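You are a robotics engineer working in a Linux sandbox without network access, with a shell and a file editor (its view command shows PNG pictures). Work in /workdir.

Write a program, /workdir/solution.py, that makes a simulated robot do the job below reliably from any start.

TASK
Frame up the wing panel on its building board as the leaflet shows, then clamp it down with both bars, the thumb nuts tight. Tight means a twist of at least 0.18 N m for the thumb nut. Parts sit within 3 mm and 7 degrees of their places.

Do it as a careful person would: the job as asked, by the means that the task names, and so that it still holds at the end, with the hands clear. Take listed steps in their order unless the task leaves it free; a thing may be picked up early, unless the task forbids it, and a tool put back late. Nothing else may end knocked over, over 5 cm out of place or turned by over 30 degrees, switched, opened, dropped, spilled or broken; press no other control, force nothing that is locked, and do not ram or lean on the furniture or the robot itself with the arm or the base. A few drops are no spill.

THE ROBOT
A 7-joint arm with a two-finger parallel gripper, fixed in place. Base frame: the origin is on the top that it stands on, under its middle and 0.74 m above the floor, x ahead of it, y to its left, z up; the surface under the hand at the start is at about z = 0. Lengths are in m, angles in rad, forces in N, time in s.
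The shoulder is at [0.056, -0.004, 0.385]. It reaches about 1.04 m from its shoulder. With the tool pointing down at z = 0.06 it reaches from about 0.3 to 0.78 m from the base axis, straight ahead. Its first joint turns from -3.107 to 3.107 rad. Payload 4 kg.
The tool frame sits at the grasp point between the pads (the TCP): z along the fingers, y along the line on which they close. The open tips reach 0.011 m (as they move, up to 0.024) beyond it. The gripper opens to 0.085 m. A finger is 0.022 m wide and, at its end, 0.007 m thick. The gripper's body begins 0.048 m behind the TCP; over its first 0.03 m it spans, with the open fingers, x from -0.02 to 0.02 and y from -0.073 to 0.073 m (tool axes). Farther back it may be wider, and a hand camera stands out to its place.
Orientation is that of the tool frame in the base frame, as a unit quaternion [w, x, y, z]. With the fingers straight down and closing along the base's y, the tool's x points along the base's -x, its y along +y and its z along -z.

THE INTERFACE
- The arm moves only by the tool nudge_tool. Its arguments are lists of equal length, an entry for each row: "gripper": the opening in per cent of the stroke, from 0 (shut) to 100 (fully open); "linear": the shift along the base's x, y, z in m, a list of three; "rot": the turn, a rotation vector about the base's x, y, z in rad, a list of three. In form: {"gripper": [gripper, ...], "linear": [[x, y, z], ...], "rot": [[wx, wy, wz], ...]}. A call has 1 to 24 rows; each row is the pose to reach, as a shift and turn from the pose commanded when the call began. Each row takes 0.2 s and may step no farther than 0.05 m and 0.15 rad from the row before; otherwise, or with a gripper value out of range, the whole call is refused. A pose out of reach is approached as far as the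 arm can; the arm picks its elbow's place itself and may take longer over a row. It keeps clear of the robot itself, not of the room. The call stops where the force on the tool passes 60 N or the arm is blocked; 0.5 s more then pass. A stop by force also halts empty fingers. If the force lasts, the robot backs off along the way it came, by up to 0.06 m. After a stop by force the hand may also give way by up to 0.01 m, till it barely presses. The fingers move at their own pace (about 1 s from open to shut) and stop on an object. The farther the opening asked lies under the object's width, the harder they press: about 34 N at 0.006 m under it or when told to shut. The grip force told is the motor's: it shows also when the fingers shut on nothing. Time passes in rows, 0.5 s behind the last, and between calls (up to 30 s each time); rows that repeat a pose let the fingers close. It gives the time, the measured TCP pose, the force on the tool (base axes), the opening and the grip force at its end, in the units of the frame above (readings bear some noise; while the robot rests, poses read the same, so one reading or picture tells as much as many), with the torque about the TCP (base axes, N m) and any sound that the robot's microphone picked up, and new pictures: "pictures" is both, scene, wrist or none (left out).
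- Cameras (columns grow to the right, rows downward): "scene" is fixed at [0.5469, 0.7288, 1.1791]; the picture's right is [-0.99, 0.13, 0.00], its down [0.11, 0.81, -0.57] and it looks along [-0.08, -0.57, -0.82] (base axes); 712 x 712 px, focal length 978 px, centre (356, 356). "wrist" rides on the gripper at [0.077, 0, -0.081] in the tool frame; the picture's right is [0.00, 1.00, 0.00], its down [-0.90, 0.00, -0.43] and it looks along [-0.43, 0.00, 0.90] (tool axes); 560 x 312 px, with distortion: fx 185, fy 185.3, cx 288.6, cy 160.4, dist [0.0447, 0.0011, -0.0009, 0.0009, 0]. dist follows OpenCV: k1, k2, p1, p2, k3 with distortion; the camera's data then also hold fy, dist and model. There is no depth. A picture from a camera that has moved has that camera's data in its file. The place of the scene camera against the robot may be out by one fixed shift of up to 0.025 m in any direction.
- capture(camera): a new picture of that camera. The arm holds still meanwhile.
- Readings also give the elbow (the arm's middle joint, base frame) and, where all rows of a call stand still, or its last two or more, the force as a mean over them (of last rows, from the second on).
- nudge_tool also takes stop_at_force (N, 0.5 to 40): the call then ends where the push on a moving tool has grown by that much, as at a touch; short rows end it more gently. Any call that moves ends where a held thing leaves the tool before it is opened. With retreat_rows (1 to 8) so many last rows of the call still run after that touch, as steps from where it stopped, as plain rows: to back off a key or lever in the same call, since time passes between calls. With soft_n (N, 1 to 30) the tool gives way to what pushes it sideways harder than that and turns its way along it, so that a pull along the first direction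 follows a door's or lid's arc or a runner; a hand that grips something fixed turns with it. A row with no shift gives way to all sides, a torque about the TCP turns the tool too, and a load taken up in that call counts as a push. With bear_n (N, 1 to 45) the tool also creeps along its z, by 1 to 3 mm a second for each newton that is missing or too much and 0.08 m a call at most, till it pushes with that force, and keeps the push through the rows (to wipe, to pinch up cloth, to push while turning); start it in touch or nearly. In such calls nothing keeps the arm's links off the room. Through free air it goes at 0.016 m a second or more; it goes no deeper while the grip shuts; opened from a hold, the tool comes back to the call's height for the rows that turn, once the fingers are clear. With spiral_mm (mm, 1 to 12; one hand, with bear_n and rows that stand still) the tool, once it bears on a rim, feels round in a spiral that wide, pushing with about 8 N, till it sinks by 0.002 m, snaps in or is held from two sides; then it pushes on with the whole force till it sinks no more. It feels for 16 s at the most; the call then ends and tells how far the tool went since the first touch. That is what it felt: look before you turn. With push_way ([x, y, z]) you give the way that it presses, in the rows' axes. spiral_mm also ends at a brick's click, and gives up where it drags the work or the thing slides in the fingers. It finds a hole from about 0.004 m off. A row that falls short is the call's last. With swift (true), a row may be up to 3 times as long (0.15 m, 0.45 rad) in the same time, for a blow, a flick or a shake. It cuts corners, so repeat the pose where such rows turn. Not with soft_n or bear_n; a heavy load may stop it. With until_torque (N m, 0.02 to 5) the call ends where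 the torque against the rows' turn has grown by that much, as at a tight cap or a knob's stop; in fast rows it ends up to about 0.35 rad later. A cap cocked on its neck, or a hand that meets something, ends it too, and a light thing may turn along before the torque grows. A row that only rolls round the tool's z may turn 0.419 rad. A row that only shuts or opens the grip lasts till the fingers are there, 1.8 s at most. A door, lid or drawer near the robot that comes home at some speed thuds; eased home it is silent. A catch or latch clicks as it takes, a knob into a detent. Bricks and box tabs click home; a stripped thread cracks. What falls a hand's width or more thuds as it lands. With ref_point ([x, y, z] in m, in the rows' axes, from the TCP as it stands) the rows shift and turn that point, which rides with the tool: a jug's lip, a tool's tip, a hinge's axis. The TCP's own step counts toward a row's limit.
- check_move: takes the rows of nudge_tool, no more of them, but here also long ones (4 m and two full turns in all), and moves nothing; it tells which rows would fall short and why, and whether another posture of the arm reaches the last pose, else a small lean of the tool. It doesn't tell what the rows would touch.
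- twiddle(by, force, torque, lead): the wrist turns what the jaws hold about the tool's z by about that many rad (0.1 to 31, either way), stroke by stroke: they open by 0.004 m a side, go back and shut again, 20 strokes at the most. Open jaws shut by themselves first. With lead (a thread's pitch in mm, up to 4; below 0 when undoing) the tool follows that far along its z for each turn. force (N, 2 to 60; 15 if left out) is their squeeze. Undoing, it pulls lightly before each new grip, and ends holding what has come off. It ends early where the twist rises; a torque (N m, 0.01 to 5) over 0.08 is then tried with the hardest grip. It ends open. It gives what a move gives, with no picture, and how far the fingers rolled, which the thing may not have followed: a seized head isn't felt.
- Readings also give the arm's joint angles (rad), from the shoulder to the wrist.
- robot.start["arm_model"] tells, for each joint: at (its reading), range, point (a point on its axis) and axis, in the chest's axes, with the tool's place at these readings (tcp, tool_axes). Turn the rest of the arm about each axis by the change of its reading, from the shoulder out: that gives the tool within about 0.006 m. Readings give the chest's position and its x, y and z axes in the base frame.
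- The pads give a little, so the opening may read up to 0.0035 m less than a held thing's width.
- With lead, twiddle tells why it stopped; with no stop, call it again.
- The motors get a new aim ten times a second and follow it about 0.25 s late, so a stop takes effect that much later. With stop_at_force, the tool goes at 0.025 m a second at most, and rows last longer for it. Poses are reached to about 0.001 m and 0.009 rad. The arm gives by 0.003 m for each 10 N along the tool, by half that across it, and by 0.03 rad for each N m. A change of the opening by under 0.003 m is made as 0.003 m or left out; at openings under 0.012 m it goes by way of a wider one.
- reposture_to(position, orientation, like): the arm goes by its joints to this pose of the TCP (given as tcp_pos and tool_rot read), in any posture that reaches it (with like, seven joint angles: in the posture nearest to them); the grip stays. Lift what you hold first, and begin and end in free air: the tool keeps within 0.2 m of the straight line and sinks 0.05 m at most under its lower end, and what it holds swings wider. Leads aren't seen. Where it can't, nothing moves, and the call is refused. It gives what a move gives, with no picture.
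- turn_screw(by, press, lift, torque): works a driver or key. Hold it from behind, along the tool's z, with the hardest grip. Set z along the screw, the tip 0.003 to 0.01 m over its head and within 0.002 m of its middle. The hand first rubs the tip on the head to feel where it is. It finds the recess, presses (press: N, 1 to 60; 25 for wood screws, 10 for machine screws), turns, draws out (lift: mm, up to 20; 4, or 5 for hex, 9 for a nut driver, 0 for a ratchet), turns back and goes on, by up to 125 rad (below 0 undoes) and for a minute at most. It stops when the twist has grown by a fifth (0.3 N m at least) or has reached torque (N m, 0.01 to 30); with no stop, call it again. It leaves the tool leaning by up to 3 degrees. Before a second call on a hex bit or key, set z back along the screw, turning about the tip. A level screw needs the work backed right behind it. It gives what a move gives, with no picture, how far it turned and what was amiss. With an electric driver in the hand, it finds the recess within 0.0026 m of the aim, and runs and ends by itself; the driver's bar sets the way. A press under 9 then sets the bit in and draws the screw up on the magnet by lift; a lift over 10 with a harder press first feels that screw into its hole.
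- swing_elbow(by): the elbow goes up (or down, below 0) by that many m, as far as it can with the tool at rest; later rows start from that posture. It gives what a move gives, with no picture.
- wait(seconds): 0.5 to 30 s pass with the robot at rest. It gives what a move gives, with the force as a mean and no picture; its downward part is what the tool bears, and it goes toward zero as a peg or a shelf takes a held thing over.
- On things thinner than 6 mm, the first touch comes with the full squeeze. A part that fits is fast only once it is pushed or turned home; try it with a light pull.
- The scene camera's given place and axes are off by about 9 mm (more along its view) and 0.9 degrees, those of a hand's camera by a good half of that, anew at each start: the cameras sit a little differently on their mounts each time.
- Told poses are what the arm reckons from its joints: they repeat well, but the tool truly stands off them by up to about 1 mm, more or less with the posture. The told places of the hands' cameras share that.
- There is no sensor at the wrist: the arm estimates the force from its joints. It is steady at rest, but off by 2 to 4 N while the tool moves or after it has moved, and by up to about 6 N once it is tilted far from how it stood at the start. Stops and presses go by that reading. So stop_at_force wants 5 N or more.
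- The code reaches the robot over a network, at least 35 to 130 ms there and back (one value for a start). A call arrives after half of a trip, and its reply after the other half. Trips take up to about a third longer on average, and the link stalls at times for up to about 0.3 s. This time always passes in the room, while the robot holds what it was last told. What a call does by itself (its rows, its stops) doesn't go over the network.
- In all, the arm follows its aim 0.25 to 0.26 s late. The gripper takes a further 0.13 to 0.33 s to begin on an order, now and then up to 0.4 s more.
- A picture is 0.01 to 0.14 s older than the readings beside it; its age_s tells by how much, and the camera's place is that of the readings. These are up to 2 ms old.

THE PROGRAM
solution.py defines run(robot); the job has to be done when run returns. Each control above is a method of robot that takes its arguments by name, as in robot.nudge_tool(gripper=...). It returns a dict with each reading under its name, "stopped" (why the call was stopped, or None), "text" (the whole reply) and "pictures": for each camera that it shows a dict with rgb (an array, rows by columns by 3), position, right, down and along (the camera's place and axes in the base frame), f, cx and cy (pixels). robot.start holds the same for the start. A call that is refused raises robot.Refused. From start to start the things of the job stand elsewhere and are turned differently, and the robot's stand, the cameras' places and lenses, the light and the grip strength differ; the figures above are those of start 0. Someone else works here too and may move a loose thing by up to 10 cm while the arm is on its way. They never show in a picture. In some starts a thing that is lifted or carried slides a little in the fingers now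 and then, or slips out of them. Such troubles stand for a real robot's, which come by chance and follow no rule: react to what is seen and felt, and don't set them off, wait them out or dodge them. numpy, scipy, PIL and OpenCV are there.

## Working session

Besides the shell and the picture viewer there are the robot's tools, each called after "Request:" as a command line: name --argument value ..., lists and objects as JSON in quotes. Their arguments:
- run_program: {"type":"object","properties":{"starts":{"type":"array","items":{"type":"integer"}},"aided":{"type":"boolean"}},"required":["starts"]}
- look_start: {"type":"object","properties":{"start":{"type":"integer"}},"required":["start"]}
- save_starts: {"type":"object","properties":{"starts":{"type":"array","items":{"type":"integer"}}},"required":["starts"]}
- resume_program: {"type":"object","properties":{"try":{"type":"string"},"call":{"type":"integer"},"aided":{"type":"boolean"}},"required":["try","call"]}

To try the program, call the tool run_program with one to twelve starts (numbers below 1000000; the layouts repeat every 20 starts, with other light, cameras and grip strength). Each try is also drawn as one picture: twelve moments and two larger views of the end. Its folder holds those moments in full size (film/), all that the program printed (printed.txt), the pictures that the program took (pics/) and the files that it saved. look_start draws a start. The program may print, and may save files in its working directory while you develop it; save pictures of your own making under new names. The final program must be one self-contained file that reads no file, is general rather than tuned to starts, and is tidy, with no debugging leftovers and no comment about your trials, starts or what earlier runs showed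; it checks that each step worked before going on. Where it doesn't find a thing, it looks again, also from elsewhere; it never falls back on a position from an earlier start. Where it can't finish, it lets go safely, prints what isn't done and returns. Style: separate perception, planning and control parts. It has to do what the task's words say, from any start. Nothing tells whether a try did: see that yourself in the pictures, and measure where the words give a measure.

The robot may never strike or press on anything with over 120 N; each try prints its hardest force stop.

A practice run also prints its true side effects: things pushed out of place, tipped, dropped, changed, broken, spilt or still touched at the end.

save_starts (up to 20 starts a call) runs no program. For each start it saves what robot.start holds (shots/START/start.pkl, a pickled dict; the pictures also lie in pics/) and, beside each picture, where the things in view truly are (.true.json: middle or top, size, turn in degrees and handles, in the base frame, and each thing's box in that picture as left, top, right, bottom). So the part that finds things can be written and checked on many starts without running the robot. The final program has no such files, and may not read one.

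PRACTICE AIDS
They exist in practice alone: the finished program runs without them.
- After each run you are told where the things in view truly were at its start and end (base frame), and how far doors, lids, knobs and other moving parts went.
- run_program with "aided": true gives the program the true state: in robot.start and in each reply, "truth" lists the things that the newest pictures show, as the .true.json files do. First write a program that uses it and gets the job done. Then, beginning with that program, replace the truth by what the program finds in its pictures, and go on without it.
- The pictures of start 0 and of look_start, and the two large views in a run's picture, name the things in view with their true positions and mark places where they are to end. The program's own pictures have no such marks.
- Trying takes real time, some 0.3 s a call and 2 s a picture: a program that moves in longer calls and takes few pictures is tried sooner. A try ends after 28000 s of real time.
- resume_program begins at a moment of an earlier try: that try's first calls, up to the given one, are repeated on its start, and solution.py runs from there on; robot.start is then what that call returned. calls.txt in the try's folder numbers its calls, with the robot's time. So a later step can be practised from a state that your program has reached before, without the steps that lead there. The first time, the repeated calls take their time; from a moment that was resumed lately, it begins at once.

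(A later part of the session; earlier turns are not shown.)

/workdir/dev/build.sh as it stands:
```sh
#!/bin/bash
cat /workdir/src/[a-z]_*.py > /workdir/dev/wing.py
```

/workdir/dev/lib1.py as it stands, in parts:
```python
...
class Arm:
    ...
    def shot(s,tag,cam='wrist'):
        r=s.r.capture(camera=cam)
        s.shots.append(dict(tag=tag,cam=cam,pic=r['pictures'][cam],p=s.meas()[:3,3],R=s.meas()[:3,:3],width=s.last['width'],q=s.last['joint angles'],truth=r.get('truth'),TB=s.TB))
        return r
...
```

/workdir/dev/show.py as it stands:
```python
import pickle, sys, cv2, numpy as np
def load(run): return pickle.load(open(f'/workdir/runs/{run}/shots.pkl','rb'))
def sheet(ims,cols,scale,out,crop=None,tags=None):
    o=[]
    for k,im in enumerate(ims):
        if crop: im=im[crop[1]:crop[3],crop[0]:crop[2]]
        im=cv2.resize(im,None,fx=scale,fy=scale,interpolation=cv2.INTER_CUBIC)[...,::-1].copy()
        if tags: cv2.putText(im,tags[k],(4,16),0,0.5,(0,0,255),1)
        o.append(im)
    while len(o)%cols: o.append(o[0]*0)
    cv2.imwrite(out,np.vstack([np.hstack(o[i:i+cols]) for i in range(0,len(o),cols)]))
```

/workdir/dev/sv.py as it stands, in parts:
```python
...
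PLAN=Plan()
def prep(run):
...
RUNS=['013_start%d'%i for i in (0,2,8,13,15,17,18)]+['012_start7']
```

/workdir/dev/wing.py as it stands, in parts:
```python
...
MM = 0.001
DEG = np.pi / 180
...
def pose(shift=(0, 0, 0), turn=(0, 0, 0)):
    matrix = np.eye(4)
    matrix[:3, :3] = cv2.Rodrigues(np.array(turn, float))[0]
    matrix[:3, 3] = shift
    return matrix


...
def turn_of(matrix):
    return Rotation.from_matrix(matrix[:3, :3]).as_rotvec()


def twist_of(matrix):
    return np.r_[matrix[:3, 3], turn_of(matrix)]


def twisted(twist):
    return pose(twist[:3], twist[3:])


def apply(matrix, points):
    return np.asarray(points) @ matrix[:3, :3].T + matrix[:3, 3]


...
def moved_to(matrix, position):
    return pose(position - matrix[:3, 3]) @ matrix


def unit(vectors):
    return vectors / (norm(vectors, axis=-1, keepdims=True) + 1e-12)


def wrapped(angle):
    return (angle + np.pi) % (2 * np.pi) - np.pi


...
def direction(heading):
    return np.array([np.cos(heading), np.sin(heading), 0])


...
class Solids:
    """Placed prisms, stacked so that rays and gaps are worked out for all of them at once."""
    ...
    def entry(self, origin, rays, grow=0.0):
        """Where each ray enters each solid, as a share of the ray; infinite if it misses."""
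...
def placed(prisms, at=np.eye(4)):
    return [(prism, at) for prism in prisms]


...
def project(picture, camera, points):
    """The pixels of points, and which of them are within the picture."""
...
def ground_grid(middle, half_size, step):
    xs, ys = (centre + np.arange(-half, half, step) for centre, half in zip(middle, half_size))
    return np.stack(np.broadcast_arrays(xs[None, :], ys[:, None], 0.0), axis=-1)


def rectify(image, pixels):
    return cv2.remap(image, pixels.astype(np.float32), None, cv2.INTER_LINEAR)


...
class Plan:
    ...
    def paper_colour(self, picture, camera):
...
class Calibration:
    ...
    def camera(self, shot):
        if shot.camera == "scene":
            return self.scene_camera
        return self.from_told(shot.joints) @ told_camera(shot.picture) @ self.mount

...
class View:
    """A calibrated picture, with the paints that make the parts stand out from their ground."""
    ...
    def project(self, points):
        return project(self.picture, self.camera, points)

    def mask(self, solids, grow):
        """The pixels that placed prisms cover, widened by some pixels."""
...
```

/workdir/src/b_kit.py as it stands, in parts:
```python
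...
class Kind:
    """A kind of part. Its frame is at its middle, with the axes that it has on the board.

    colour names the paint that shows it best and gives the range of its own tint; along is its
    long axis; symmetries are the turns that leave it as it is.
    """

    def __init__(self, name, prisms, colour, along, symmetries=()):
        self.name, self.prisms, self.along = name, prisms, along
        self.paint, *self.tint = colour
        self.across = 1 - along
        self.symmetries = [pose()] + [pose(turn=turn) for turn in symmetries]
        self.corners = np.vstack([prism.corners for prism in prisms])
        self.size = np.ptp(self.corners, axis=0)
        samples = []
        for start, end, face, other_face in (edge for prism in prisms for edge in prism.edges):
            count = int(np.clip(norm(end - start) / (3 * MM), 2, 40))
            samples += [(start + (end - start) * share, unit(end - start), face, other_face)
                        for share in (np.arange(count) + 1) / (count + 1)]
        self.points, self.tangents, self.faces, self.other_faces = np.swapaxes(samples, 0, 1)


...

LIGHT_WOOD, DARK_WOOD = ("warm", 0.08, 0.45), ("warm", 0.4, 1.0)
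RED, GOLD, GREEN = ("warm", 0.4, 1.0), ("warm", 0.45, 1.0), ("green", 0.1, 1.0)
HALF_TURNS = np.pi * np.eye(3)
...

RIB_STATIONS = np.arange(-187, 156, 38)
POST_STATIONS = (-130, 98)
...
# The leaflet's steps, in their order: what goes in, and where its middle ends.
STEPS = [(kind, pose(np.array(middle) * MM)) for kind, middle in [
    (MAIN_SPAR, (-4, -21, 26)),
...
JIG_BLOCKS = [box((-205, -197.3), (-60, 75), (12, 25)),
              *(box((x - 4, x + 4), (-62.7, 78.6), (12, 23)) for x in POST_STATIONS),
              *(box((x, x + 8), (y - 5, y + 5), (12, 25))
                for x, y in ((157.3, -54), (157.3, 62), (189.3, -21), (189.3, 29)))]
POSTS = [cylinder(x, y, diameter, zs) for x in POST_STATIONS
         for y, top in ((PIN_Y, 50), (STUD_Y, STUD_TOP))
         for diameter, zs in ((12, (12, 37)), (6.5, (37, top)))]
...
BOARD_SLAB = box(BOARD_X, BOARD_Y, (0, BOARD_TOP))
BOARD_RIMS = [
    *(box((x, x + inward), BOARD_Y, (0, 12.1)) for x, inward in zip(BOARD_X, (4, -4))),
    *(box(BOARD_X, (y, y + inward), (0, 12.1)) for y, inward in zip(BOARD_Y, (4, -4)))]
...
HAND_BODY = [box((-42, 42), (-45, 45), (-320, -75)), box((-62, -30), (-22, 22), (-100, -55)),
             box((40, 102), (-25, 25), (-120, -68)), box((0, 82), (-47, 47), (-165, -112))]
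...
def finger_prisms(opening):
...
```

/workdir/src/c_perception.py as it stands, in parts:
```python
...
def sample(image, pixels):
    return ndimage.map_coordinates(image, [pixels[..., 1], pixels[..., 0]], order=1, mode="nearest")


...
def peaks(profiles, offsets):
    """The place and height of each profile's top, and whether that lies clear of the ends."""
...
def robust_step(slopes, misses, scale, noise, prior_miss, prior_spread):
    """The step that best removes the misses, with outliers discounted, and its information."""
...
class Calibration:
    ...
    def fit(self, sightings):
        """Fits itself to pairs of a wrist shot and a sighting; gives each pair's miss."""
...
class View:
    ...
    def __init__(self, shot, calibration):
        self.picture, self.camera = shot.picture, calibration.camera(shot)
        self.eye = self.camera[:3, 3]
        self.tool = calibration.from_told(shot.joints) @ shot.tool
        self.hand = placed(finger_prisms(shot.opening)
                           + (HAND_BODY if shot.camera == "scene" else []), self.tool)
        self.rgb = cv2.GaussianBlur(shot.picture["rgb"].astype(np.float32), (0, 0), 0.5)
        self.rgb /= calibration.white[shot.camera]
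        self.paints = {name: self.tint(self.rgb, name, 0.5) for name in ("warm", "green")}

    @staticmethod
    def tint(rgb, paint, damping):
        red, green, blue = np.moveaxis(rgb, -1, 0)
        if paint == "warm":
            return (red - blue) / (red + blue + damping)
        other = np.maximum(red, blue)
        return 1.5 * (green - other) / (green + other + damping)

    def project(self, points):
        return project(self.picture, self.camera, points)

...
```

View /workdir/v/a.png

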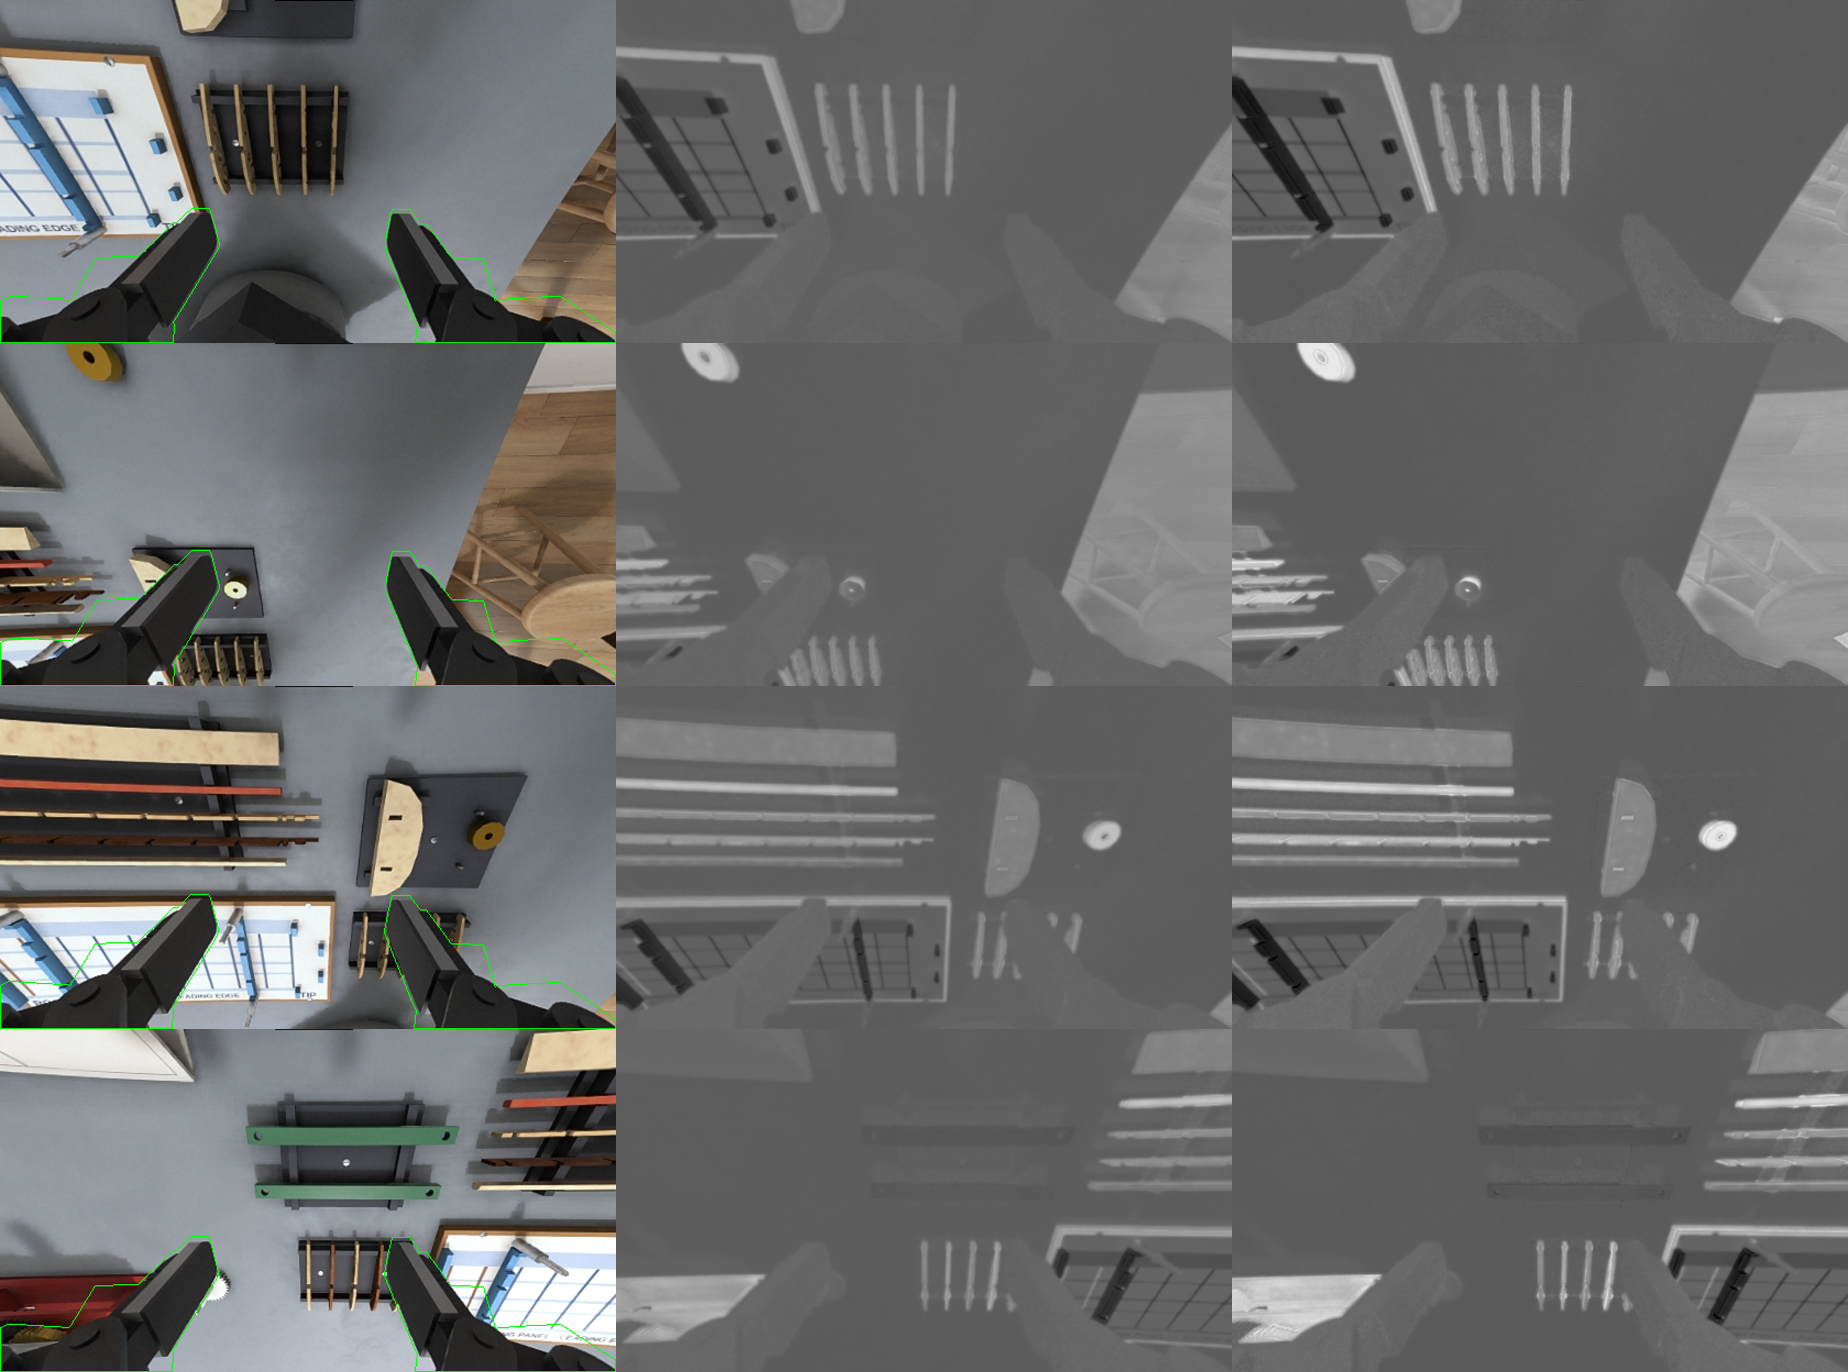

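```bash
cd /workdir/dev; cat > t12.py <<'E'
from sv import *
import time
def carve(views,paint,middle,half,known,heights=np.arange(2,31,4)*MM,step=1.5*MM):
    grid=ground_grid(middle,half,step)
    images=[np.where(v.mask(v.hand+known,2),np.float32(np.nan),v.paints[paint]) for v in views]
    layers=[]
    for h in heights:
        vals=[]
        for v,im in zip(views,images):
            pts=grid+h*Z
            px,ok=v.project(pts); ok&=unit(v.eye-pts)[...,2]>0.6
            vals.append(np.where(ok,rectify(im,px),np.nan))
        vals=np.sort(vals,axis=0); n=np.isfinite(vals).sum(0)
        low=np.take_along_axis(vals,(n//4)[None],0)[0]
        layers.append(np.where(n>=2,low,-0.2))
    return np.array(layers),n
if __name__=='__main__':
  ims=[]
  for r in RUNS:
    d,chain,cal=prep(r)
    V=[View(s,cal) for t,s in d['log'] if t=='survey']
    t=time.time(); L,n=carve(V,'warm',(0.04,0.16),(0.5,0.28),placed(BOARD_RIMS)); G,_=carve(V,'green',(0.04,0.16),(0.5,0.28),[]); print(time.time()-t)
    a=L.max(0); g=G.max(0)
    im=np.dstack([np.clip(50+600*a,0,255),np.clip(50+600*g,0,255),(a>0.06)*120+n*15]).astype(np.uint8)[::-1]
    ims.append(im)
  sheet(ims,2,1.35,'/workdir/v/a.png',tags=RUNS)
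E
python t12.py
```

```text
5.488375425338745
5.835164546966553
5.530596971511841
4.5087316036224365
5.7453272342681885
4.612980365753174
5.574495077133179
4.642932891845703
```

View /workdir/v/a.png

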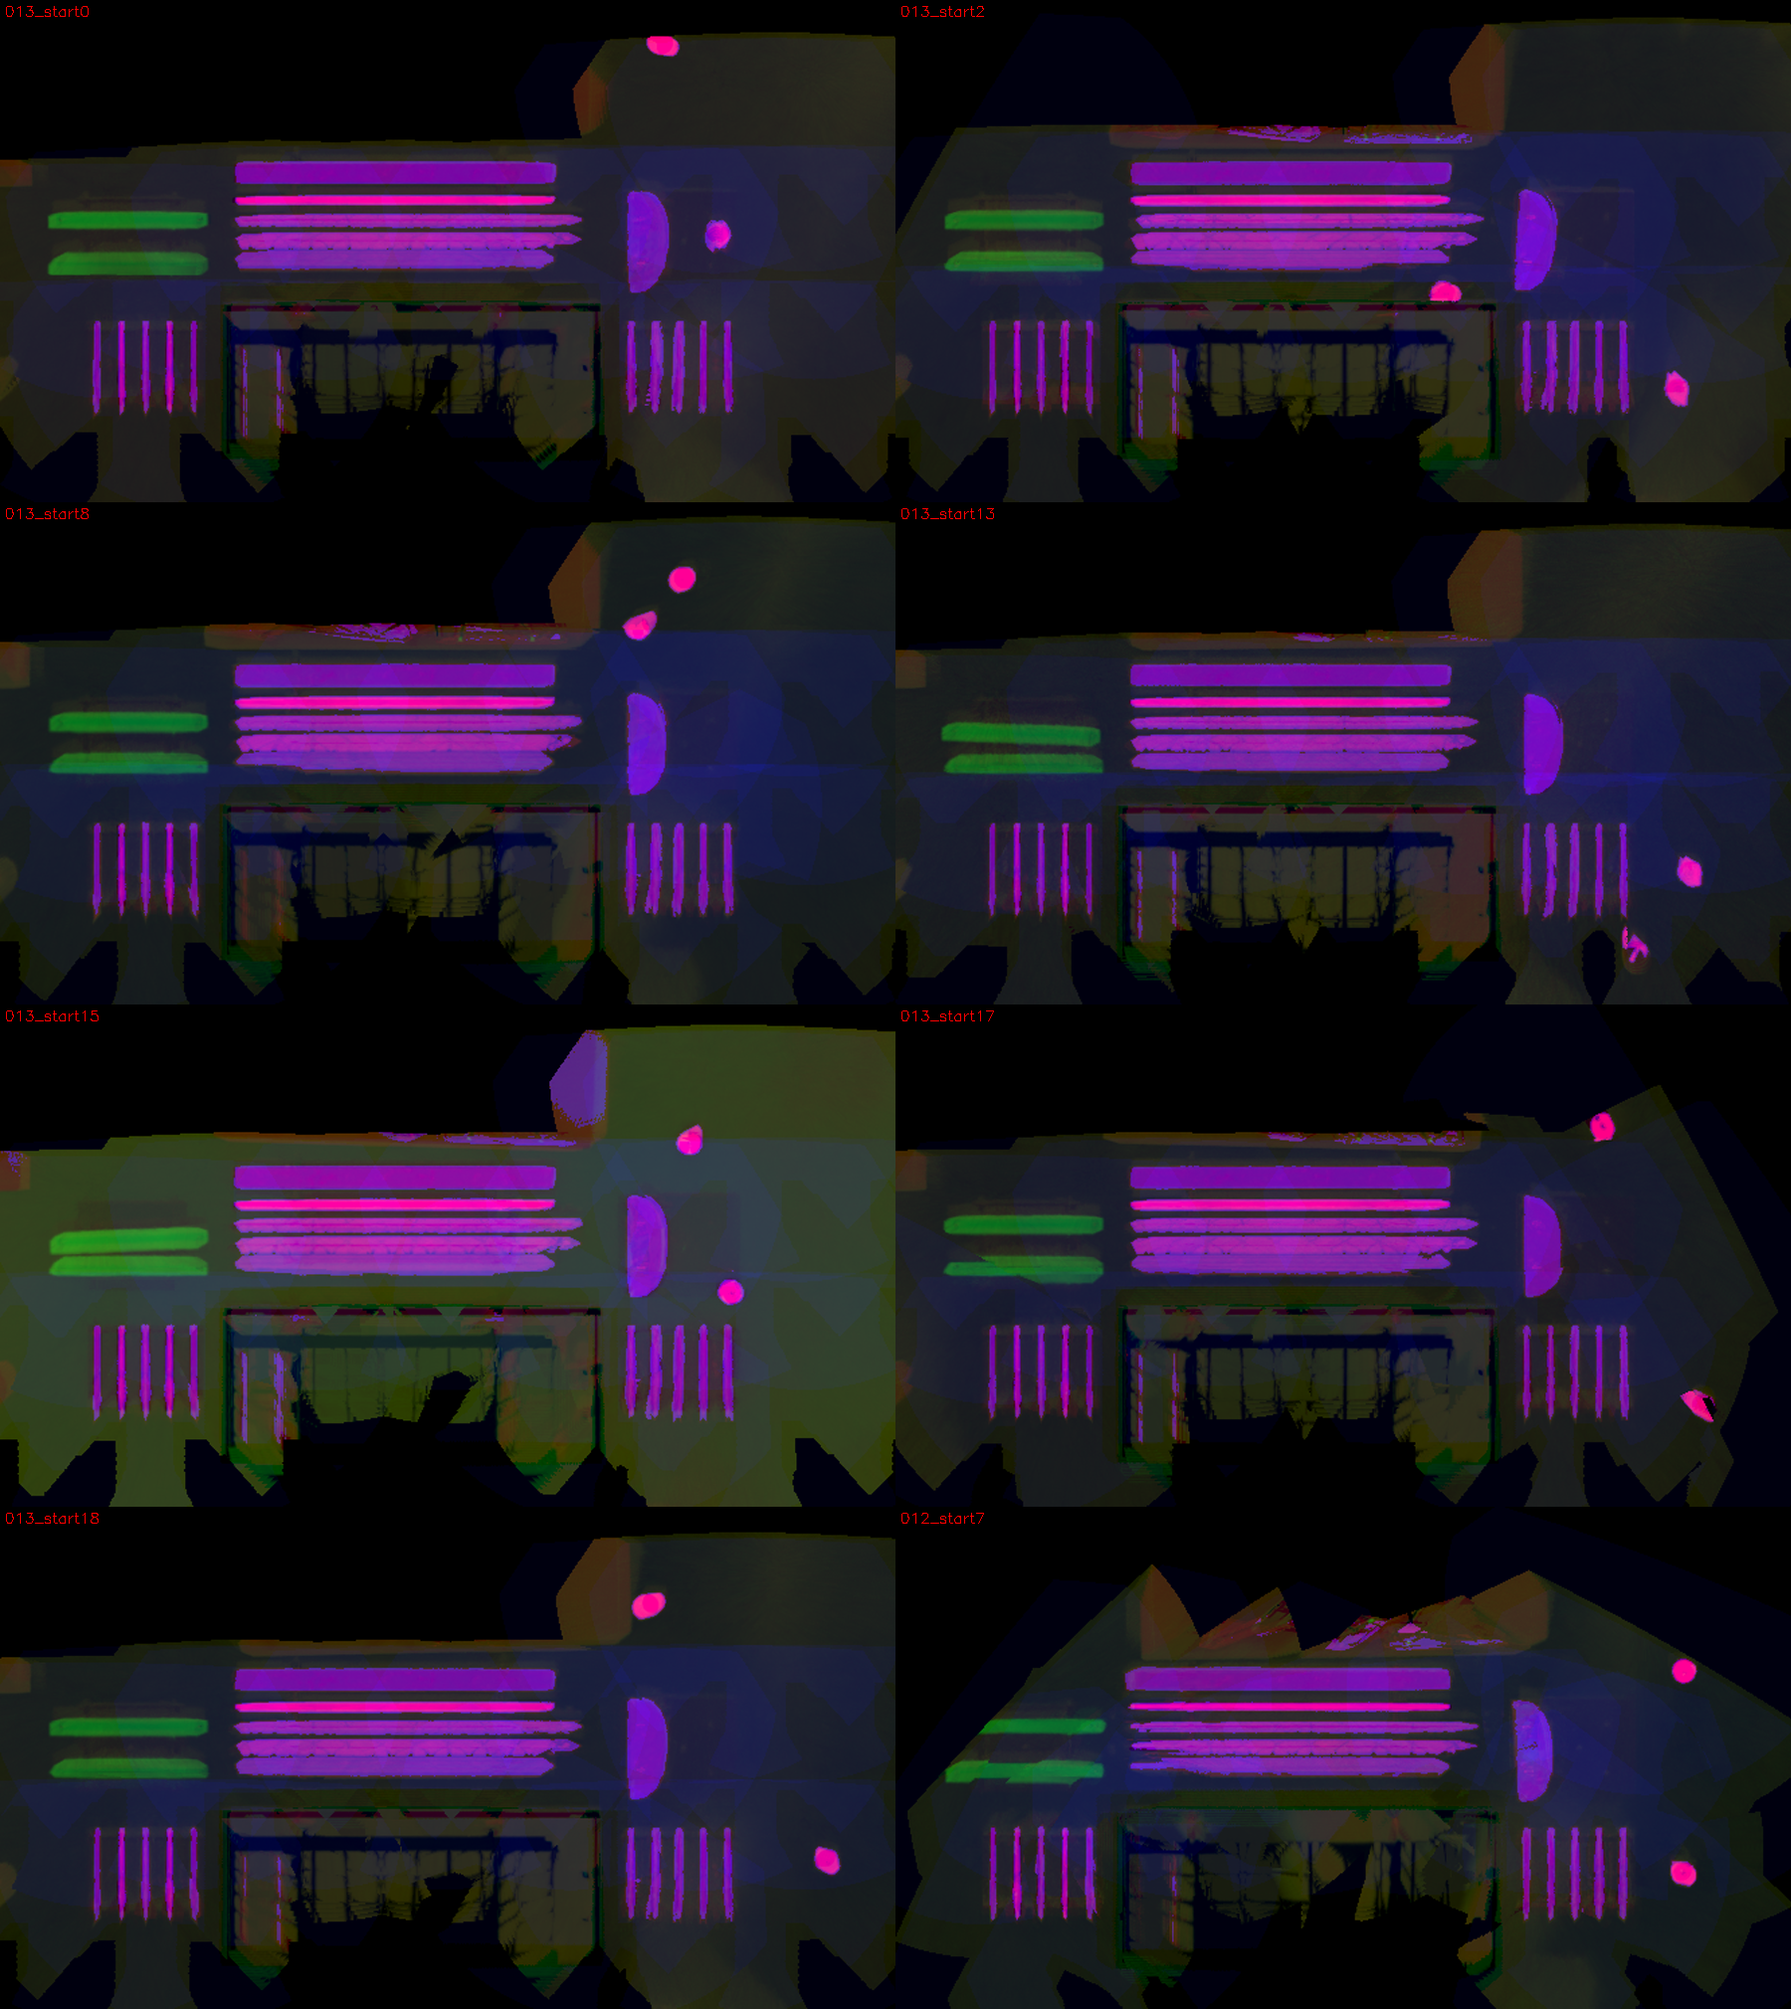

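```bash
cd /workdir/src; python - <<'E'
s=open('b_kit.py').read()
s=s.replace('''    colour names the paint that shows it best and gives the range of its own tint; along is its
    long axis; symmetries are the turns that leave it as it is.''','''    colour names the paint that shows it best and gives the range of its redness; along is its
    long axis; symmetries are the turns that leave it as it is.''')
s=s.replace("self.paint, *self.tint = colour","self.paint, *self.redness = colour")
s=s.replace('''LIGHT_WOOD, DARK_WOOD = ("warm", 0.08, 0.45), ("warm", 0.4, 1.0)
RED, GOLD, GREEN = ("warm", 0.4, 1.0), ("warm", 0.45, 1.0), ("green", 0.1, 1.0)''','''LIGHT_WOOD, DARK_WOOD = ("warm", 0.1, 0.52), ("warm", 0.52, 0.76)
RED, GOLD, GREEN = ("warm", 0.76, 1.2), ("warm", 0.0, 0.5), ("green", -np.inf, np.inf)''')
s=s.replace('''RIB_STATIONS = np''','''
@dataclass(eq=False)
class Part:
    kind: Kind
    pose: np.ndarray

    @property
    def middle(self):
        return self.pose[:3, 3]

    @property
    def solids(self):
        return placed(self.kind.prisms, self.pose)


RIB_STATIONS = np''',1)
s=s.replace("STEPS = [(kind, pose(np.array(middle) * MM))","SEATS = [Part(kind, pose(np.array(middle) * MM))")
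open('b_kit.py','w').write(s)
s=open('c_perception.py').read()
a=s.index('        self.hand = placed(finger'); b=s.index('    def project(self, points)')
s=s[:a]+'''        self.rgb = cv2.GaussianBlur(shot.picture["rgb"].astype(np.float32), (0, 0), 0.5)
        self.rgb /= calibration.white[shot.camera]
        red, green, blue = np.moveaxis(self.rgb, -1, 0)
        rival = np.maximum(red, blue)
        self.paints = {"warm": (red - blue) / (red + blue + 0.4),
                       "green": 1.5 * (green - rival) / (green + rival + 0.4)}
        hand = finger_prisms(shot.opening) + (HAND_BODY if shot.camera == "scene" else [])
        self.hand = Solids(placed(hand, self.tool))
        self.hand_mask = self.mask(placed(hand, self.tool), 2)

'''+s[b:]
s+='''
class Surroundings:
    """What may hide a part in a picture, or stand behind it in the same paint."""

    def __init__(self, parts, paint):
        alike = [solid for part in parts if part.kind.paint == paint for solid in part.solids]
        self.alike = Solids(alike + placed(BOARD_RIMS))
        self.hiding = Solids([solid for part in parts for solid in part.solids]
                             + placed([BOARD_SLAB, *JIG_BLOCKS, *POSTS]))


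class Outline:
    """The points of a part's silhouette that a view shows against a plain ground."""

    LEAST_CONTRAST = 0.035

    def __init__(self, view, part, surroundings):
        kind, self.view, self.paint = part.kind, view, view.paints[part.kind.paint]
        rays = kind.points - apply(inv(part.pose), view.eye)
        rim = ((kind.faces * rays).sum(axis=1) < 0) != ((kind.other_faces * rays).sum(axis=1) < 0)
        outward = unit(np.cross(rays, kind.tangents))
        outward *= np.sign((outward * (kind.faces + kind.other_faces)).sum(axis=1))[:, None]
        rim &= view.project(apply(part.pose, kind.points))[1]
        points, outward = kind.points[rim], outward[rim]
        pixel = norm(rays[rim], axis=1, keepdims=True) / view.picture["f"]
        inner, outer = (apply(part.pose, points + k * pixel * outward) - view.eye for k in (-1, 2))
        plain = np.isinf(Solids(part.solids).entry(view.eye, outer).min(axis=0))
        plain &= np.isinf(surroundings.alike.entry(view.eye, outer, 0.7 * MM).min(axis=0))
        for solids, ray in itertools.product((surroundings.hiding, view.hand), (inner, outer)):
            plain &= solids.entry(view.eye, ray, 0.5 * MM).min(axis=0) > 0.985
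        self.points, self.outward = points[plain], outward[plain]
        self.tangents = kind.tangents[rim][plain]

    def measure(self, at, reach):
        """How many pixels out each edge lies, whether it shows, and its motion with the part."""
        here, along, out = (self.view.project(apply(at, self.points + 0.2 * MM * way))[0]
                            for way in (0, self.tangents, self.outward))
        normals = unit(along - here)[:, ::-1] * (1, -1)
        zoom = ((out - here) * normals).sum(axis=1, keepdims=True) / (0.2 * MM)
        normals *= np.sign(zoom)
        offsets = np.arange(-reach - 1, reach + 1.1, 0.5)
        profiles = sample(self.paint, here[:, None] + offsets[:, None] * normals[:, None])
        drops, offsets = profiles[:, :-4] - profiles[:, 4:], offsets[2:-2]
        places, contrast, clear = peaks(drops * (1 - 0.3 * (offsets / reach) ** 2), offsets)
        self.inside = (here + (places[:, None] - 1.5) * normals).round().astype(int)
        slopes = np.abs(zoom) * np.hstack([self.outward, np.cross(self.points, self.outward)])
        return places, clear & (contrast > self.LEAST_CONTRAST), slopes


Fit = namedtuple("Fit", "part support matches redness doubt")


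def fit_part(guess, views, others, spread, reaches=(6, 4, 2.5, 2.5)):
    """Moves a guessed part onto its edges in the views, by about the spread (in its own axes).

    support is the share of its outline that the views bear out; doubt is what is left of the spread.
    """
    surroundings = Surroundings(others, guess.kind.paint)
    spread = np.r_[spread, [0.4] * len(views)]
    at, swell = guess.pose, np.zeros(len(views))
    for reach in reaches:
        outlines = [Outline(view, Part(guess.kind, at), surroundings) for view in views]
        places, shown, slopes = map(np.concatenate, zip(*(o.measure(at, reach) for o in outlines)))
        which = np.repeat(np.eye(len(views)), [len(o.points) for o in outlines], axis=0)
        slopes, misses = np.hstack([slopes, which]), places - which @ swell
        step, information = robust_step(slopes[shown], misses[shown], 0.45 * reach, 0.8,
                                        np.r_[twist_of(inv(at) @ guess.pose), -swell], spread)
        at, swell = at @ twisted(step[:6]), swell + step[6:]
    good = shown & (np.abs(misses - slopes @ step) < 0.9)
    colours = np.concatenate([o.view.rgb[tuple(np.clip(
        o.inside[:, ::-1], 0, np.array(o.paint.shape) - 1).T)] for o in outlines])
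    red, green, blue = colours[good].sum(axis=0)
    return Fit(Part(guess.kind, at), good.sum() / max(len(good), 1), good.sum(),
               (red - green) / (red - blue + 1e-9), np.sqrt(np.diag(inv(information)))[:6])


def best_views(part, views, count):
    """The views that show the most of a part, and show it largest."""
    points = apply(part.pose, part.kind.points[::3])

    def worth(view):
        pixels, within = view.project(points)
        columns, rows = pixels[within].astype(int).T
        return (~view.hand_mask[rows, columns] / norm(points[within] - view.eye, axis=1) ** 2).sum()

    return sorted(views, key=worth, reverse=True)[:count]


Blob = namedtuple("Blob", "middle heading length width")


def find_blobs(views, paint, middle, half_size, known, heights):
    """Patches at the given heights that have the paint in most of the views that see them."""
    step = 1.5 * MM
    grid = ground_grid(middle, half_size, step).astype(np.float32)
    masked = placed(BOARD_RIMS) + [solid for part in known for solid in part.solids]
    images = [np.where(view.hand_mask | view.mask(masked, 2), np.float32(np.nan), view.paints[paint])
              for view in views]
    blobs = []
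    for height in heights:
        coarse, values = grid[::4, ::4] + height * Z, []
        for view, image in zip(views, images):
            pixels, within = view.project(coarse)
            pixels[~within | (unit(view.eye - coarse)[..., 2] < 0.55)] = np.nan
            spread = cv2.warpAffine(pixels.astype(np.float32), np.diag([4.0, 4, 0])[:2],
                                    grid.shape[1::-1], borderValue=(np.nan,) * 2)
            values.append(np.where(np.isnan(spread[..., 0]), np.nan, rectify(image, spread)))
        values = np.sort(values, axis=0)
        count = np.isfinite(values).sum(axis=0)
        level = np.take_along_axis(values, count[None] // 4, axis=0)[0]
        solid = ((count >= 2) & (level > 0.07)).astype(np.uint8)
        for contour in cv2.findContours(solid, cv2.RETR_EXTERNAL, cv2.CHAIN_APPROX_NONE)[0]:
            centre, sides, angle = cv2.minAreaRect(contour)
            blobs.append(Blob(grid[0, 0] + (*np.multiply(centre, step), height),
                              (angle + 90 * (sides[1] > sides[0])) * DEG,
                              (max(sides) + 1) * step, (min(sides) + 1) * step))
    return [blob for blob in blobs if blob.length > 0.015]

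'''
open('c_perception.py','w').write(s)
E
cd ../dev; bash build.sh; cat > t13.py <<'E'
from sv import *
import time
d,chain,cal=prep(RUNS[4])
V=[View(s,cal) for t,s in d['log'] if s.camera=='wrist']
t=time.time(); B=find_blobs(V,'warm',(0.04,0.16),(0.5,0.28),[],np.arange(2,31,4)*MM); print(time.time()-t,len(B))
for b in B:
    if b.length>0.2 or b.middle[0]>0.33 or b.middle[0]<-0.34: print((b.middle*1000).round(),round(b.heading/DEG),round(b.length*1000),round(b.width*1000),end=' | ')
E
python t13.py
```

```text
0.7555620670318604 178
[-24. 247.   2.] 0 346 27 | [-24. 215.   2.] 180 344 10 | [-16. 190.   2.] 180 359 13 | [-18. 166.   2.] 180 351 15 | [356. 116.   2.] 180 22 20 | [351.  21.   2.] 90 62 3 | [-353.   26.    2.] 90 78 9 | [-22. 247.   6.] 180 350 27 | [-22. 215.   6.] 180 350 10 | [ -7. 191.   6.] 180 376 12 | [-15. 166.   6.] 180 344 12 | [356. 118.   6.] 180 26 24 | [352.  20.   6.] 90 72 6 | [-353.   28.    6.] 90 105 9 | [-21. 247.  10.] 180 356 27 | [-21. 216.  10.] 180 352 10 | [ -5. 193.  10.] 180 384 12 | [ -5. 173.  10.] 0 253 5 | [ -8. 165.  10.] 180 288 5 | [-21. 151.  10.] 1 352 10 | [356. 119.  10.] 45 27 27 | [352.  31.  10.] 90 102 9 | [-352.   29.   10.] 90 105 10 | [-21. 248.  14.] 180 358 26 | [-21. 216.  14.] 0 358 10 | [ -4. 194.  14.] 180 388 10 | [ -4. 172.  14.] 0 386 9 | [-20. 150.  14.] 0 356 12 | [355. 119.  14.] 180 30 28 | [352.  31.  14.] 90 102 12 | [-352.   29.   14.] 90 105 10 | [-20. 247.  18.] 180 357 24 | [-21. 218.  18.] 180 358 10 | [ -5. 194.  18.] 0 390 12 | [-18. 172.  18.] 180 360 12 | [-21. 151.  18.] 180 356 12 | [355. 119.  18.] 45 28 28 | [352.  32.  18.] 90 104 12 | [-352.   31.   18.] 90 102 10 | [-18. 247.  22.] 0 354 24 | [-19. 218.  22.] 180 356 10 | [ -5. 195.  22.] 180 387 10 | [-19. 173.  22.] 180 358 12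 | [-20. 152.  22.] 180 354 9 | [354. 119.  22.] 90 24 24 | [351.  34.  22.] 90 99 10 | [-352.   32.   22.] 90 100 10 | [-17. 247.  26.] 180 354 24 | [-18. 218.  26.] 180 352 9 | [ -6. 197.  26.] 180 378 10 | [ -6. 175.  26.] 180 384 12 | [  6. 159.  26.] 0 268 6 | [355. 122.  26.] 180 21 20 | [351.  35.  26.] 90 88 9 | [-351.   32.   26.] 90 93 9 | [-16. 247.  30.] 180 352 24 | [-16. 219.  30.] 180 352 10 | [ -5. 198.  30.] 180 378 10 | [ -3. 176.  30.] 180 381 12 | [-21. 158.  30.] 180 333 10 | [356. 125.  30.] 11 17 14 | [-350.   48.   30.] 90 28 3 | [351.  35.  30.] 90 64 8 | [-350.   13.   30.] 90 33 6 | 
```

```bash
cd /workdir/src; python - <<'E'
s=open('c_perception.py').read()
s=s.replace('''        self.inside = (here + (places[:, None] - 1.5) * normals).round().astype(int)
''','')
a=s.index('    colours = np.concatenate([o.view.rgb'); b=s.index('def best_views')
s=s[:a]+'''    return Fit(Part(guess.kind, at), good.sum() / max(len(good), 1), good.sum(),
               np.sqrt(np.diag(inv(information)))[:6])


'''+s[b:]
s=s.replace('"part support matches redness doubt"','"part support matches doubt"')
s+='''
def redness_of(blob, views):
    """Where a blob's hue lies between yellow (0) and red (1)."""
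    points = blob.middle + np.linspace(-0.4, 0.4, 25)[:, None] * blob.length * direction(blob.heading)
    colours = [np.zeros((1, 3))]
    for view in views:
        pixels, within = view.project(points)
        columns, rows = pixels[within & (unit(view.eye - points)[:, 2] > 0.8)].round().astype(int).T
        colours.append(view.rgb[rows, columns][view.paints["warm"][rows, columns] > 0.1])
    red, green, blue = np.concatenate(colours).sum(axis=0)
    return (red - green) / (red - blue + 1e-9)


def stances(kind, blob, rolls):
    """The ways in which a part may fill a blob; first comes the one most as on the board."""
    yaw = wrapped(2 * (blob.heading - kind.along * np.pi / 2)) / 2
    turns = [pose(blob.middle, (yaw + flip) * Z) @ pose(turn=roll * np.eye(3)[kind.along])
             for roll in rolls for flip in (0, np.pi)]
    unlike = []
    for turn in turns:
        if not any(np.allclose(turn, other @ twin) for other in unlike for twin in kind.symmetries):
            unlike.append(turn)
    return unlike


def identify(blobs, kinds, views, known, rolls=(0,), sway=2 * DEG):
    """The parts of the given kinds that the blobs turn out to be."""
    found = []
    spread = [6 * MM] * 3 + [sway, sway, 4 * DEG]
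    for kind in sorted(kinds, key=lambda kind: -kind.size[kind.along]):
        length, width = kind.size[kind.along], kind.size[kind.across]
        widest = width if len(rolls) == 1 else max(width, kind.size[2])
        tried = []
        for blob in sorted(blobs, key=lambda blob: -blob.length):
            if (abs(blob.length - length) > 9 * MM + 0.01 * length / MM * MM
                    or not width - 5 * MM < blob.width < widest + 13 * MM
                    or sum(norm((blob.middle - other)[:2]) < 9 * MM for other in tried) >= 3
                    or any(part.covers(blob.middle) for part in known + found)
                    or not kind.redness[0] < redness_of(blob, views) < kind.redness[1]):
                continue
            tried.append(blob.middle)
            guesses = [Part(kind, at) for at in stances(kind, blob, rolls)]
            chosen = best_views(guesses[0], views, 7)
            fits = [fit_part(guess, chosen, known + found, spread) for guess in guesses]
            best = max(fits, key=lambda fit: fit.support + 0.06 * (fit is fits[0]))
            if DEBUG: print(kind.name, (blob.middle*1000).round(), '%.2f'%redness_of(blob, views), [(round(f.support,2),int(f.matches)) for f in fits], (best.part.middle*1000).round(1), np.degrees(turn_of(best.part.pose)).round(1))
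            if best.support > 0.55 and best.matches > 30:
                found.append(best.part)
    return found

DEBUG=False
'''
open('c_perception.py','w').write(s)
s=open('b_kit.py').read()
s=s.replace('''        return placed(self.kind.prisms, self.pose)
''','''        return placed(self.kind.prisms, self.pose)

    def covers(self, point):
        """Whether a point lies in the part, or just over or under it."""
        near = moved_to(np.eye(4), np.r_[point[:2], self.middle[2]])[:3, 3]
        return (np.abs(apply(inv(self.pose), near)) < self.kind.size / 2 + 5 * MM).all()
''')
s=s.replace('''        near = moved_to(np.eye(4), np.r_[point[:2], self.middle[2]])[:3, 3]
''','''        near = np.r_[point[:2], self.middle[2]]
''')
open('b_kit.py','w').write(s)
E
cd ../dev; bash build.sh; cat > t13.py <<'E'
from sv import *
import time,wing,sys
wing.DEBUG=True
KINDS=list(dict.fromkeys(p.kind for p in SEATS))
for r in [RUNS[int(k)] for k in sys.argv[1:]]:
    d,chain,cal=prep(r)
    V=[View(s,cal) for t,s in d['log'] if s.camera=='wrist']
    t=time.time(); F=[]
    for paint in ('warm','green'):
        B=find_blobs(V,paint,(0.04,0.16),(0.5,0.28),[],np.arange(6,27,4)*MM)
        F+=identify(B,[k for k in KINDS if k.paint==paint],V,F)
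    print(r,len(F),time.time()-t)
E
python t13.py 4 0
```

```text
main spar [ -4. 172.  14.] 0.58 [(np.float64(0.85), 519), (np.float64(0.75), 389)] [ -4.2 172.8  19.5] [0.1 0.1 0.1]
rear spar [ -5. 194.  18.] 0.33 [(np.float64(0.89), 444), (np.float64(0.83), 396)] [ -4.1 194.7  19.3] [ 3.4  0.5 -0.1]
trailing edge [-21. 248.  14.] 0.29 [(np.float64(0.88), 377), (np.float64(0.85), 367)] [-20.1 247.2  14.7] [4.8 0.1 0. ]
leading edge [-20. 150.  14.] 0.32 [(np.float64(0.96), 448), (np.float64(0.75), 354)] [-20.6 149.9  18.3] [-4.8 -0.1  0. ]
top stringer [-21. 216.  14.] 0.76 [(np.float64(0.96), 276)] [-20.2 216.6  14.9] [ 4.1  0.  -0. ]
tip block [261. 170.  14.] 0.28 [(np.float64(0.9), 454), (np.float64(0.31), 157)] [262.3 170.4  16.8] [-0.3 -1.3  0.1]
root rib [-324.   30.   10.] 0.56 [(np.float64(0.78), 359), (np.float64(0.65), 303)] [-325.2   31.2   17.9] [ 0.5  0.1 -0.1]
root rib [-272.   31.   10.] 0.57 [(np.float64(0.76), 383), (np.float64(0.6), 305)] [-271.1   30.3   17.5] [ 0.3 -2.  -0.4]
wing rib [-353.   28.    6.] 0.32 [(np.float64(0.86), 298), (np.float64(0.73), 255)] [-352.4   30.3   16.8] [ 0.9  3.  -0.5]
wing rib [297.  30.  14.] 0.37 [(np.float64(0.8), 363), (np.float64(0.7), 326)] [297.6  32.1  18.4] [-0.5 -0.9 -0.1]
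wing rib [270.  30.  14.] 0.37 [(np.float64(0.69), 318), (np.float64(0.58), 269)] [270.4  31.1  18.5] [-0.3  0.3  0. ]
wing rib [-299.   30.   14.] 0.37 [(np.float64(0.72), 294), (np.float64(0.72), 292)] [-297.9   31.    19.3] [-1.1 -0.6 -0.2]
wing rib [352.  32.  18.] 0.37 [(np.float64(0.82), 395), (np.float64(0.76), 371)] [351.9  30.7  17.5] [ 0.9 -0.8  0.5]
wing rib [324.  32.  18.] 0.37 [(np.float64(0.86), 374), (np.float64(0.79), 352)] [324.8  31.   18.4] [ 0.3 -1.2  0.1]
wing rib [243.  30.  14.] 0.36 [(np.float64(0.71), 333), (np.float64(0.56), 270)] [244.1  31.   17.9] [-0.3  2.8 -0. ]
wing rib [-244.   31.   14.] 0.34 [(np.float64(0.82), 318), (np.float64(0.74), 281)] [-244.2   30.1   17.5] [ 0.3 -5.   0.2]
wing rib [-188.    1.   14.] 0.52 [(np.float64(0.98), 63), (np.float64(0.95), 76)] [-186.9   -0.9    4.3] [1.6 0.8 0.2]
thumb nut [309. 286.   6.] 0.21 [(np.float64(0.81), 156), (np.float64(0.81), 156)] [309.4 285.8   9.5] [ -0.1   1.4 -89.7]
thumb nut [355. 119.  14.] 0.30 [(np.float64(0.76), 208), (np.float64(0.76), 208)] [355.1 119.   15. ] [  2.8   2.5 -93.4]
bar [-316.  145.   14.] 0.00 [(np.float64(0.93), 453)] [-315.   144.9   16.2] [  0.9   0.2 -90. ]
bar [-315.  177.   14.] 0.00 [(np.float64(0.91), 311)] [-315.4  177.5   16.2] [  1.    1.1 -87.6]
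013_start15 21 3.697441339492798
main spar [ -4. 171.  14.] 0.63 [(np.float64(0.89), 473), (np.float64(0.77), 391)] [ -3.9 172.8  19.4] [ 2.   0.1 -0. ]
rear spar [ -5. 194.  14.] 0.45 [(np.float64(0.88), 408), (np.float64(0.82), 369)] [ -4.2 194.7  19.3] [ 2.5  0.4 -0.1]
trailing edge [-20. 247.  14.] 0.43 [(np.float64(0.9), 349), (np.float64(0.86), 336)] [-20.1 247.1  14.9] [3.7 0.1 0. ]
leading edge [-21. 151.  14.] 0.46 [(np.float64(0.98), 449), (np.float64(0.82), 379)] [-20.5 150.   18. ] [-2.4 -0.   0. ]
top stringer [-20. 217.  18.] 0.81 [(np.float64(0.99), 279)] [-20.3 216.8  15.9] [4.1 0.  0. ]
tip block [261. 170.  14.] 0.38 [(np.float64(0.98), 498), (np.float64(0.33), 161)] [262.4 170.4  16.8] [-0.1 -0.4  0.1]
root rib [-325.   29.   10.] 0.62 [(np.float64(0.77), 353), (np.float64(0.66), 303)] [-325.2   31.2   17.9] [ 0.2 -0.3 -0.1]
root rib [-272.   31.   14.] 0.62 [(np.float64(0.76), 380), (np.float64(0.63), 302)] [-271.1   30.6   17.7] [ 0.2 -0.1 -0.4]
wing rib [-354.   30.   14.] 0.45 [(np.float64(0.92), 327), (np.float64(0.73), 266)] [-352.3   30.6   17.3] [-0.1 -3.7  0.1]
wing rib [270.  31.  14.] 0.45 [(np.float64(0.75), 354), (np.float64(0.51), 250)] [270.9  31.3  17.9] [-0.2 -0.3  0.2]
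wing rib [-297.   31.   14.] 0.46 [(np.float64(0.82), 287), (np.float64(0.76), 267)] [-297.9   30.8   19.8] [ 1.4 -1.4  0.2]
wing rib [296.  31.  14.] 0.45 [(np.float64(0.79), 308), (np.float64(0.59), 225)] [297.5  30.9  18.4] [-0.2  1.2 -0.1]
wing rib [351.  31.  18.] 0.45 [(np.float64(0.86), 411), (np.float64(0.77), 371)] [351.6  30.8  17.5] [ 0.5 -0.3  0.2]
wing rib [324.  31.  18.] 0.45 [(np.float64(0.91), 369), (np.float64(0.79), 326)] [324.6  32.   17.8] [-0.5 -2.7  0.1]
wing rib [243.  31.  14.] 0.45 [(np.float64(0.81), 363), (np.float64(0.63), 283)] [244.2  31.   17.6] [-0.1  1.3  0.1]
wing rib [-245.   32.   14.] 0.45 [(np.float64(0.82), 309), (np.float64(0.72), 272)] [-244.2   30.4   17.4] [ 0.1 -3.4  0.1]
thumb nut [340. 175.   6.] 0.32 [(np.float64(0.76), 151), (np.float64(0.76), 151)] [341.4 177.9  14.9] [  1.3  -1.6 -40.8]
bar [-318.  194.   10.] 0.00 [(np.float64(0.97), 274)] [-315.1  194.7   15.8] [  1.6   1.  -90. ]
bar [-316.  144.   14.] 0.00 [(np.float64(0.96), 430)] [-315.   144.6   16.1] [  0.7   0.2 -89.9]
013_start0 19 3.374955415725708
```

```bash
cd /workdir/dev; cat > t14.py <<'E'
from sv import *
d,chain,cal=prep(RUNS[4])
for t,s in d['log'][::2]:
    if s.camera=='wrist':
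        c=PLAN.paper_colour(s.picture,cal.camera(s))
        if len(c): print(t,len(c),np.median(c,0),np.median(c/c[:,1:2],0))
ims=[]
for r,p in ((RUNS[4],(0.3094,0.2858,0.008)),(RUNS[4],(0.355,0.119,0.012)),(RUNS[0],(0.3414,0.178,0.012)),(RUNS[6],(0.462,0.04,0.008))):
    d,chain,cal=prep(r); V=[View(s,cal) for t,s in d['log'] if s.camera=='wrist']
    V=[v for v in V if v.project(np.array(p))[1] and not v.hand_mask[tuple(v.project(np.array(p))[0].astype(int)[::-1])]]
    V.sort(key=lambda v:norm(v.eye-p)); V=(V+V+V)[:7]
    for v in V:
        a=unit(np.array(p)-v.eye); x=unit(np.cross(a,Z)); y=np.cross(a,x); g=np.arange(-120,120)*0.0002
        pts=np.array(p)+g[None,:,None]*x+g[:,None,None]*y
        im=cv2.remap(v.picture['rgb'],v.project(pts)[0].astype(np.float32),None,cv2.INTER_CUBIC); im=(255*(im/255)**0.7).astype(np.uint8)
        cv2.putText(im,'%.0f'%np.degrees(np.arccos(-a[2])),(3,15),0,0.5,(255,0,0)); cv2.circle(im,(120,120),1,(255,0,0),-1); ims.append(im)
sheet(ims,7,1,'/workdir/v/a.png')
E
python t14.py
```

```text
cal 7 [132. 175. 208.] [0.753 1.    1.193]
cal 2 [185.  170.5 156. ] [1.086 1.    0.913]
cal 1 [239. 224. 207.] [1.067 1.    0.924]
cal 5 [148. 192. 231.] [0.771 1.    1.201]
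cal 12 [248.  236.  222.5] [1.046 1.    0.945]
cal 2 [206.  191.5 177.5] [1.076 1.    0.927]
cal 25 [245. 234. 222.] [1.043 1.    0.945]
survey 6 [248.5 239.  227. ] [1.038 1.    0.949]
survey 1 [121. 115. 112.] [1.052 1.    0.974]
survey 2 [127.5 154.5 179.5] [0.824 1.    1.163]
survey 3 [159. 198. 228.] [0.803 1.    1.182]
```

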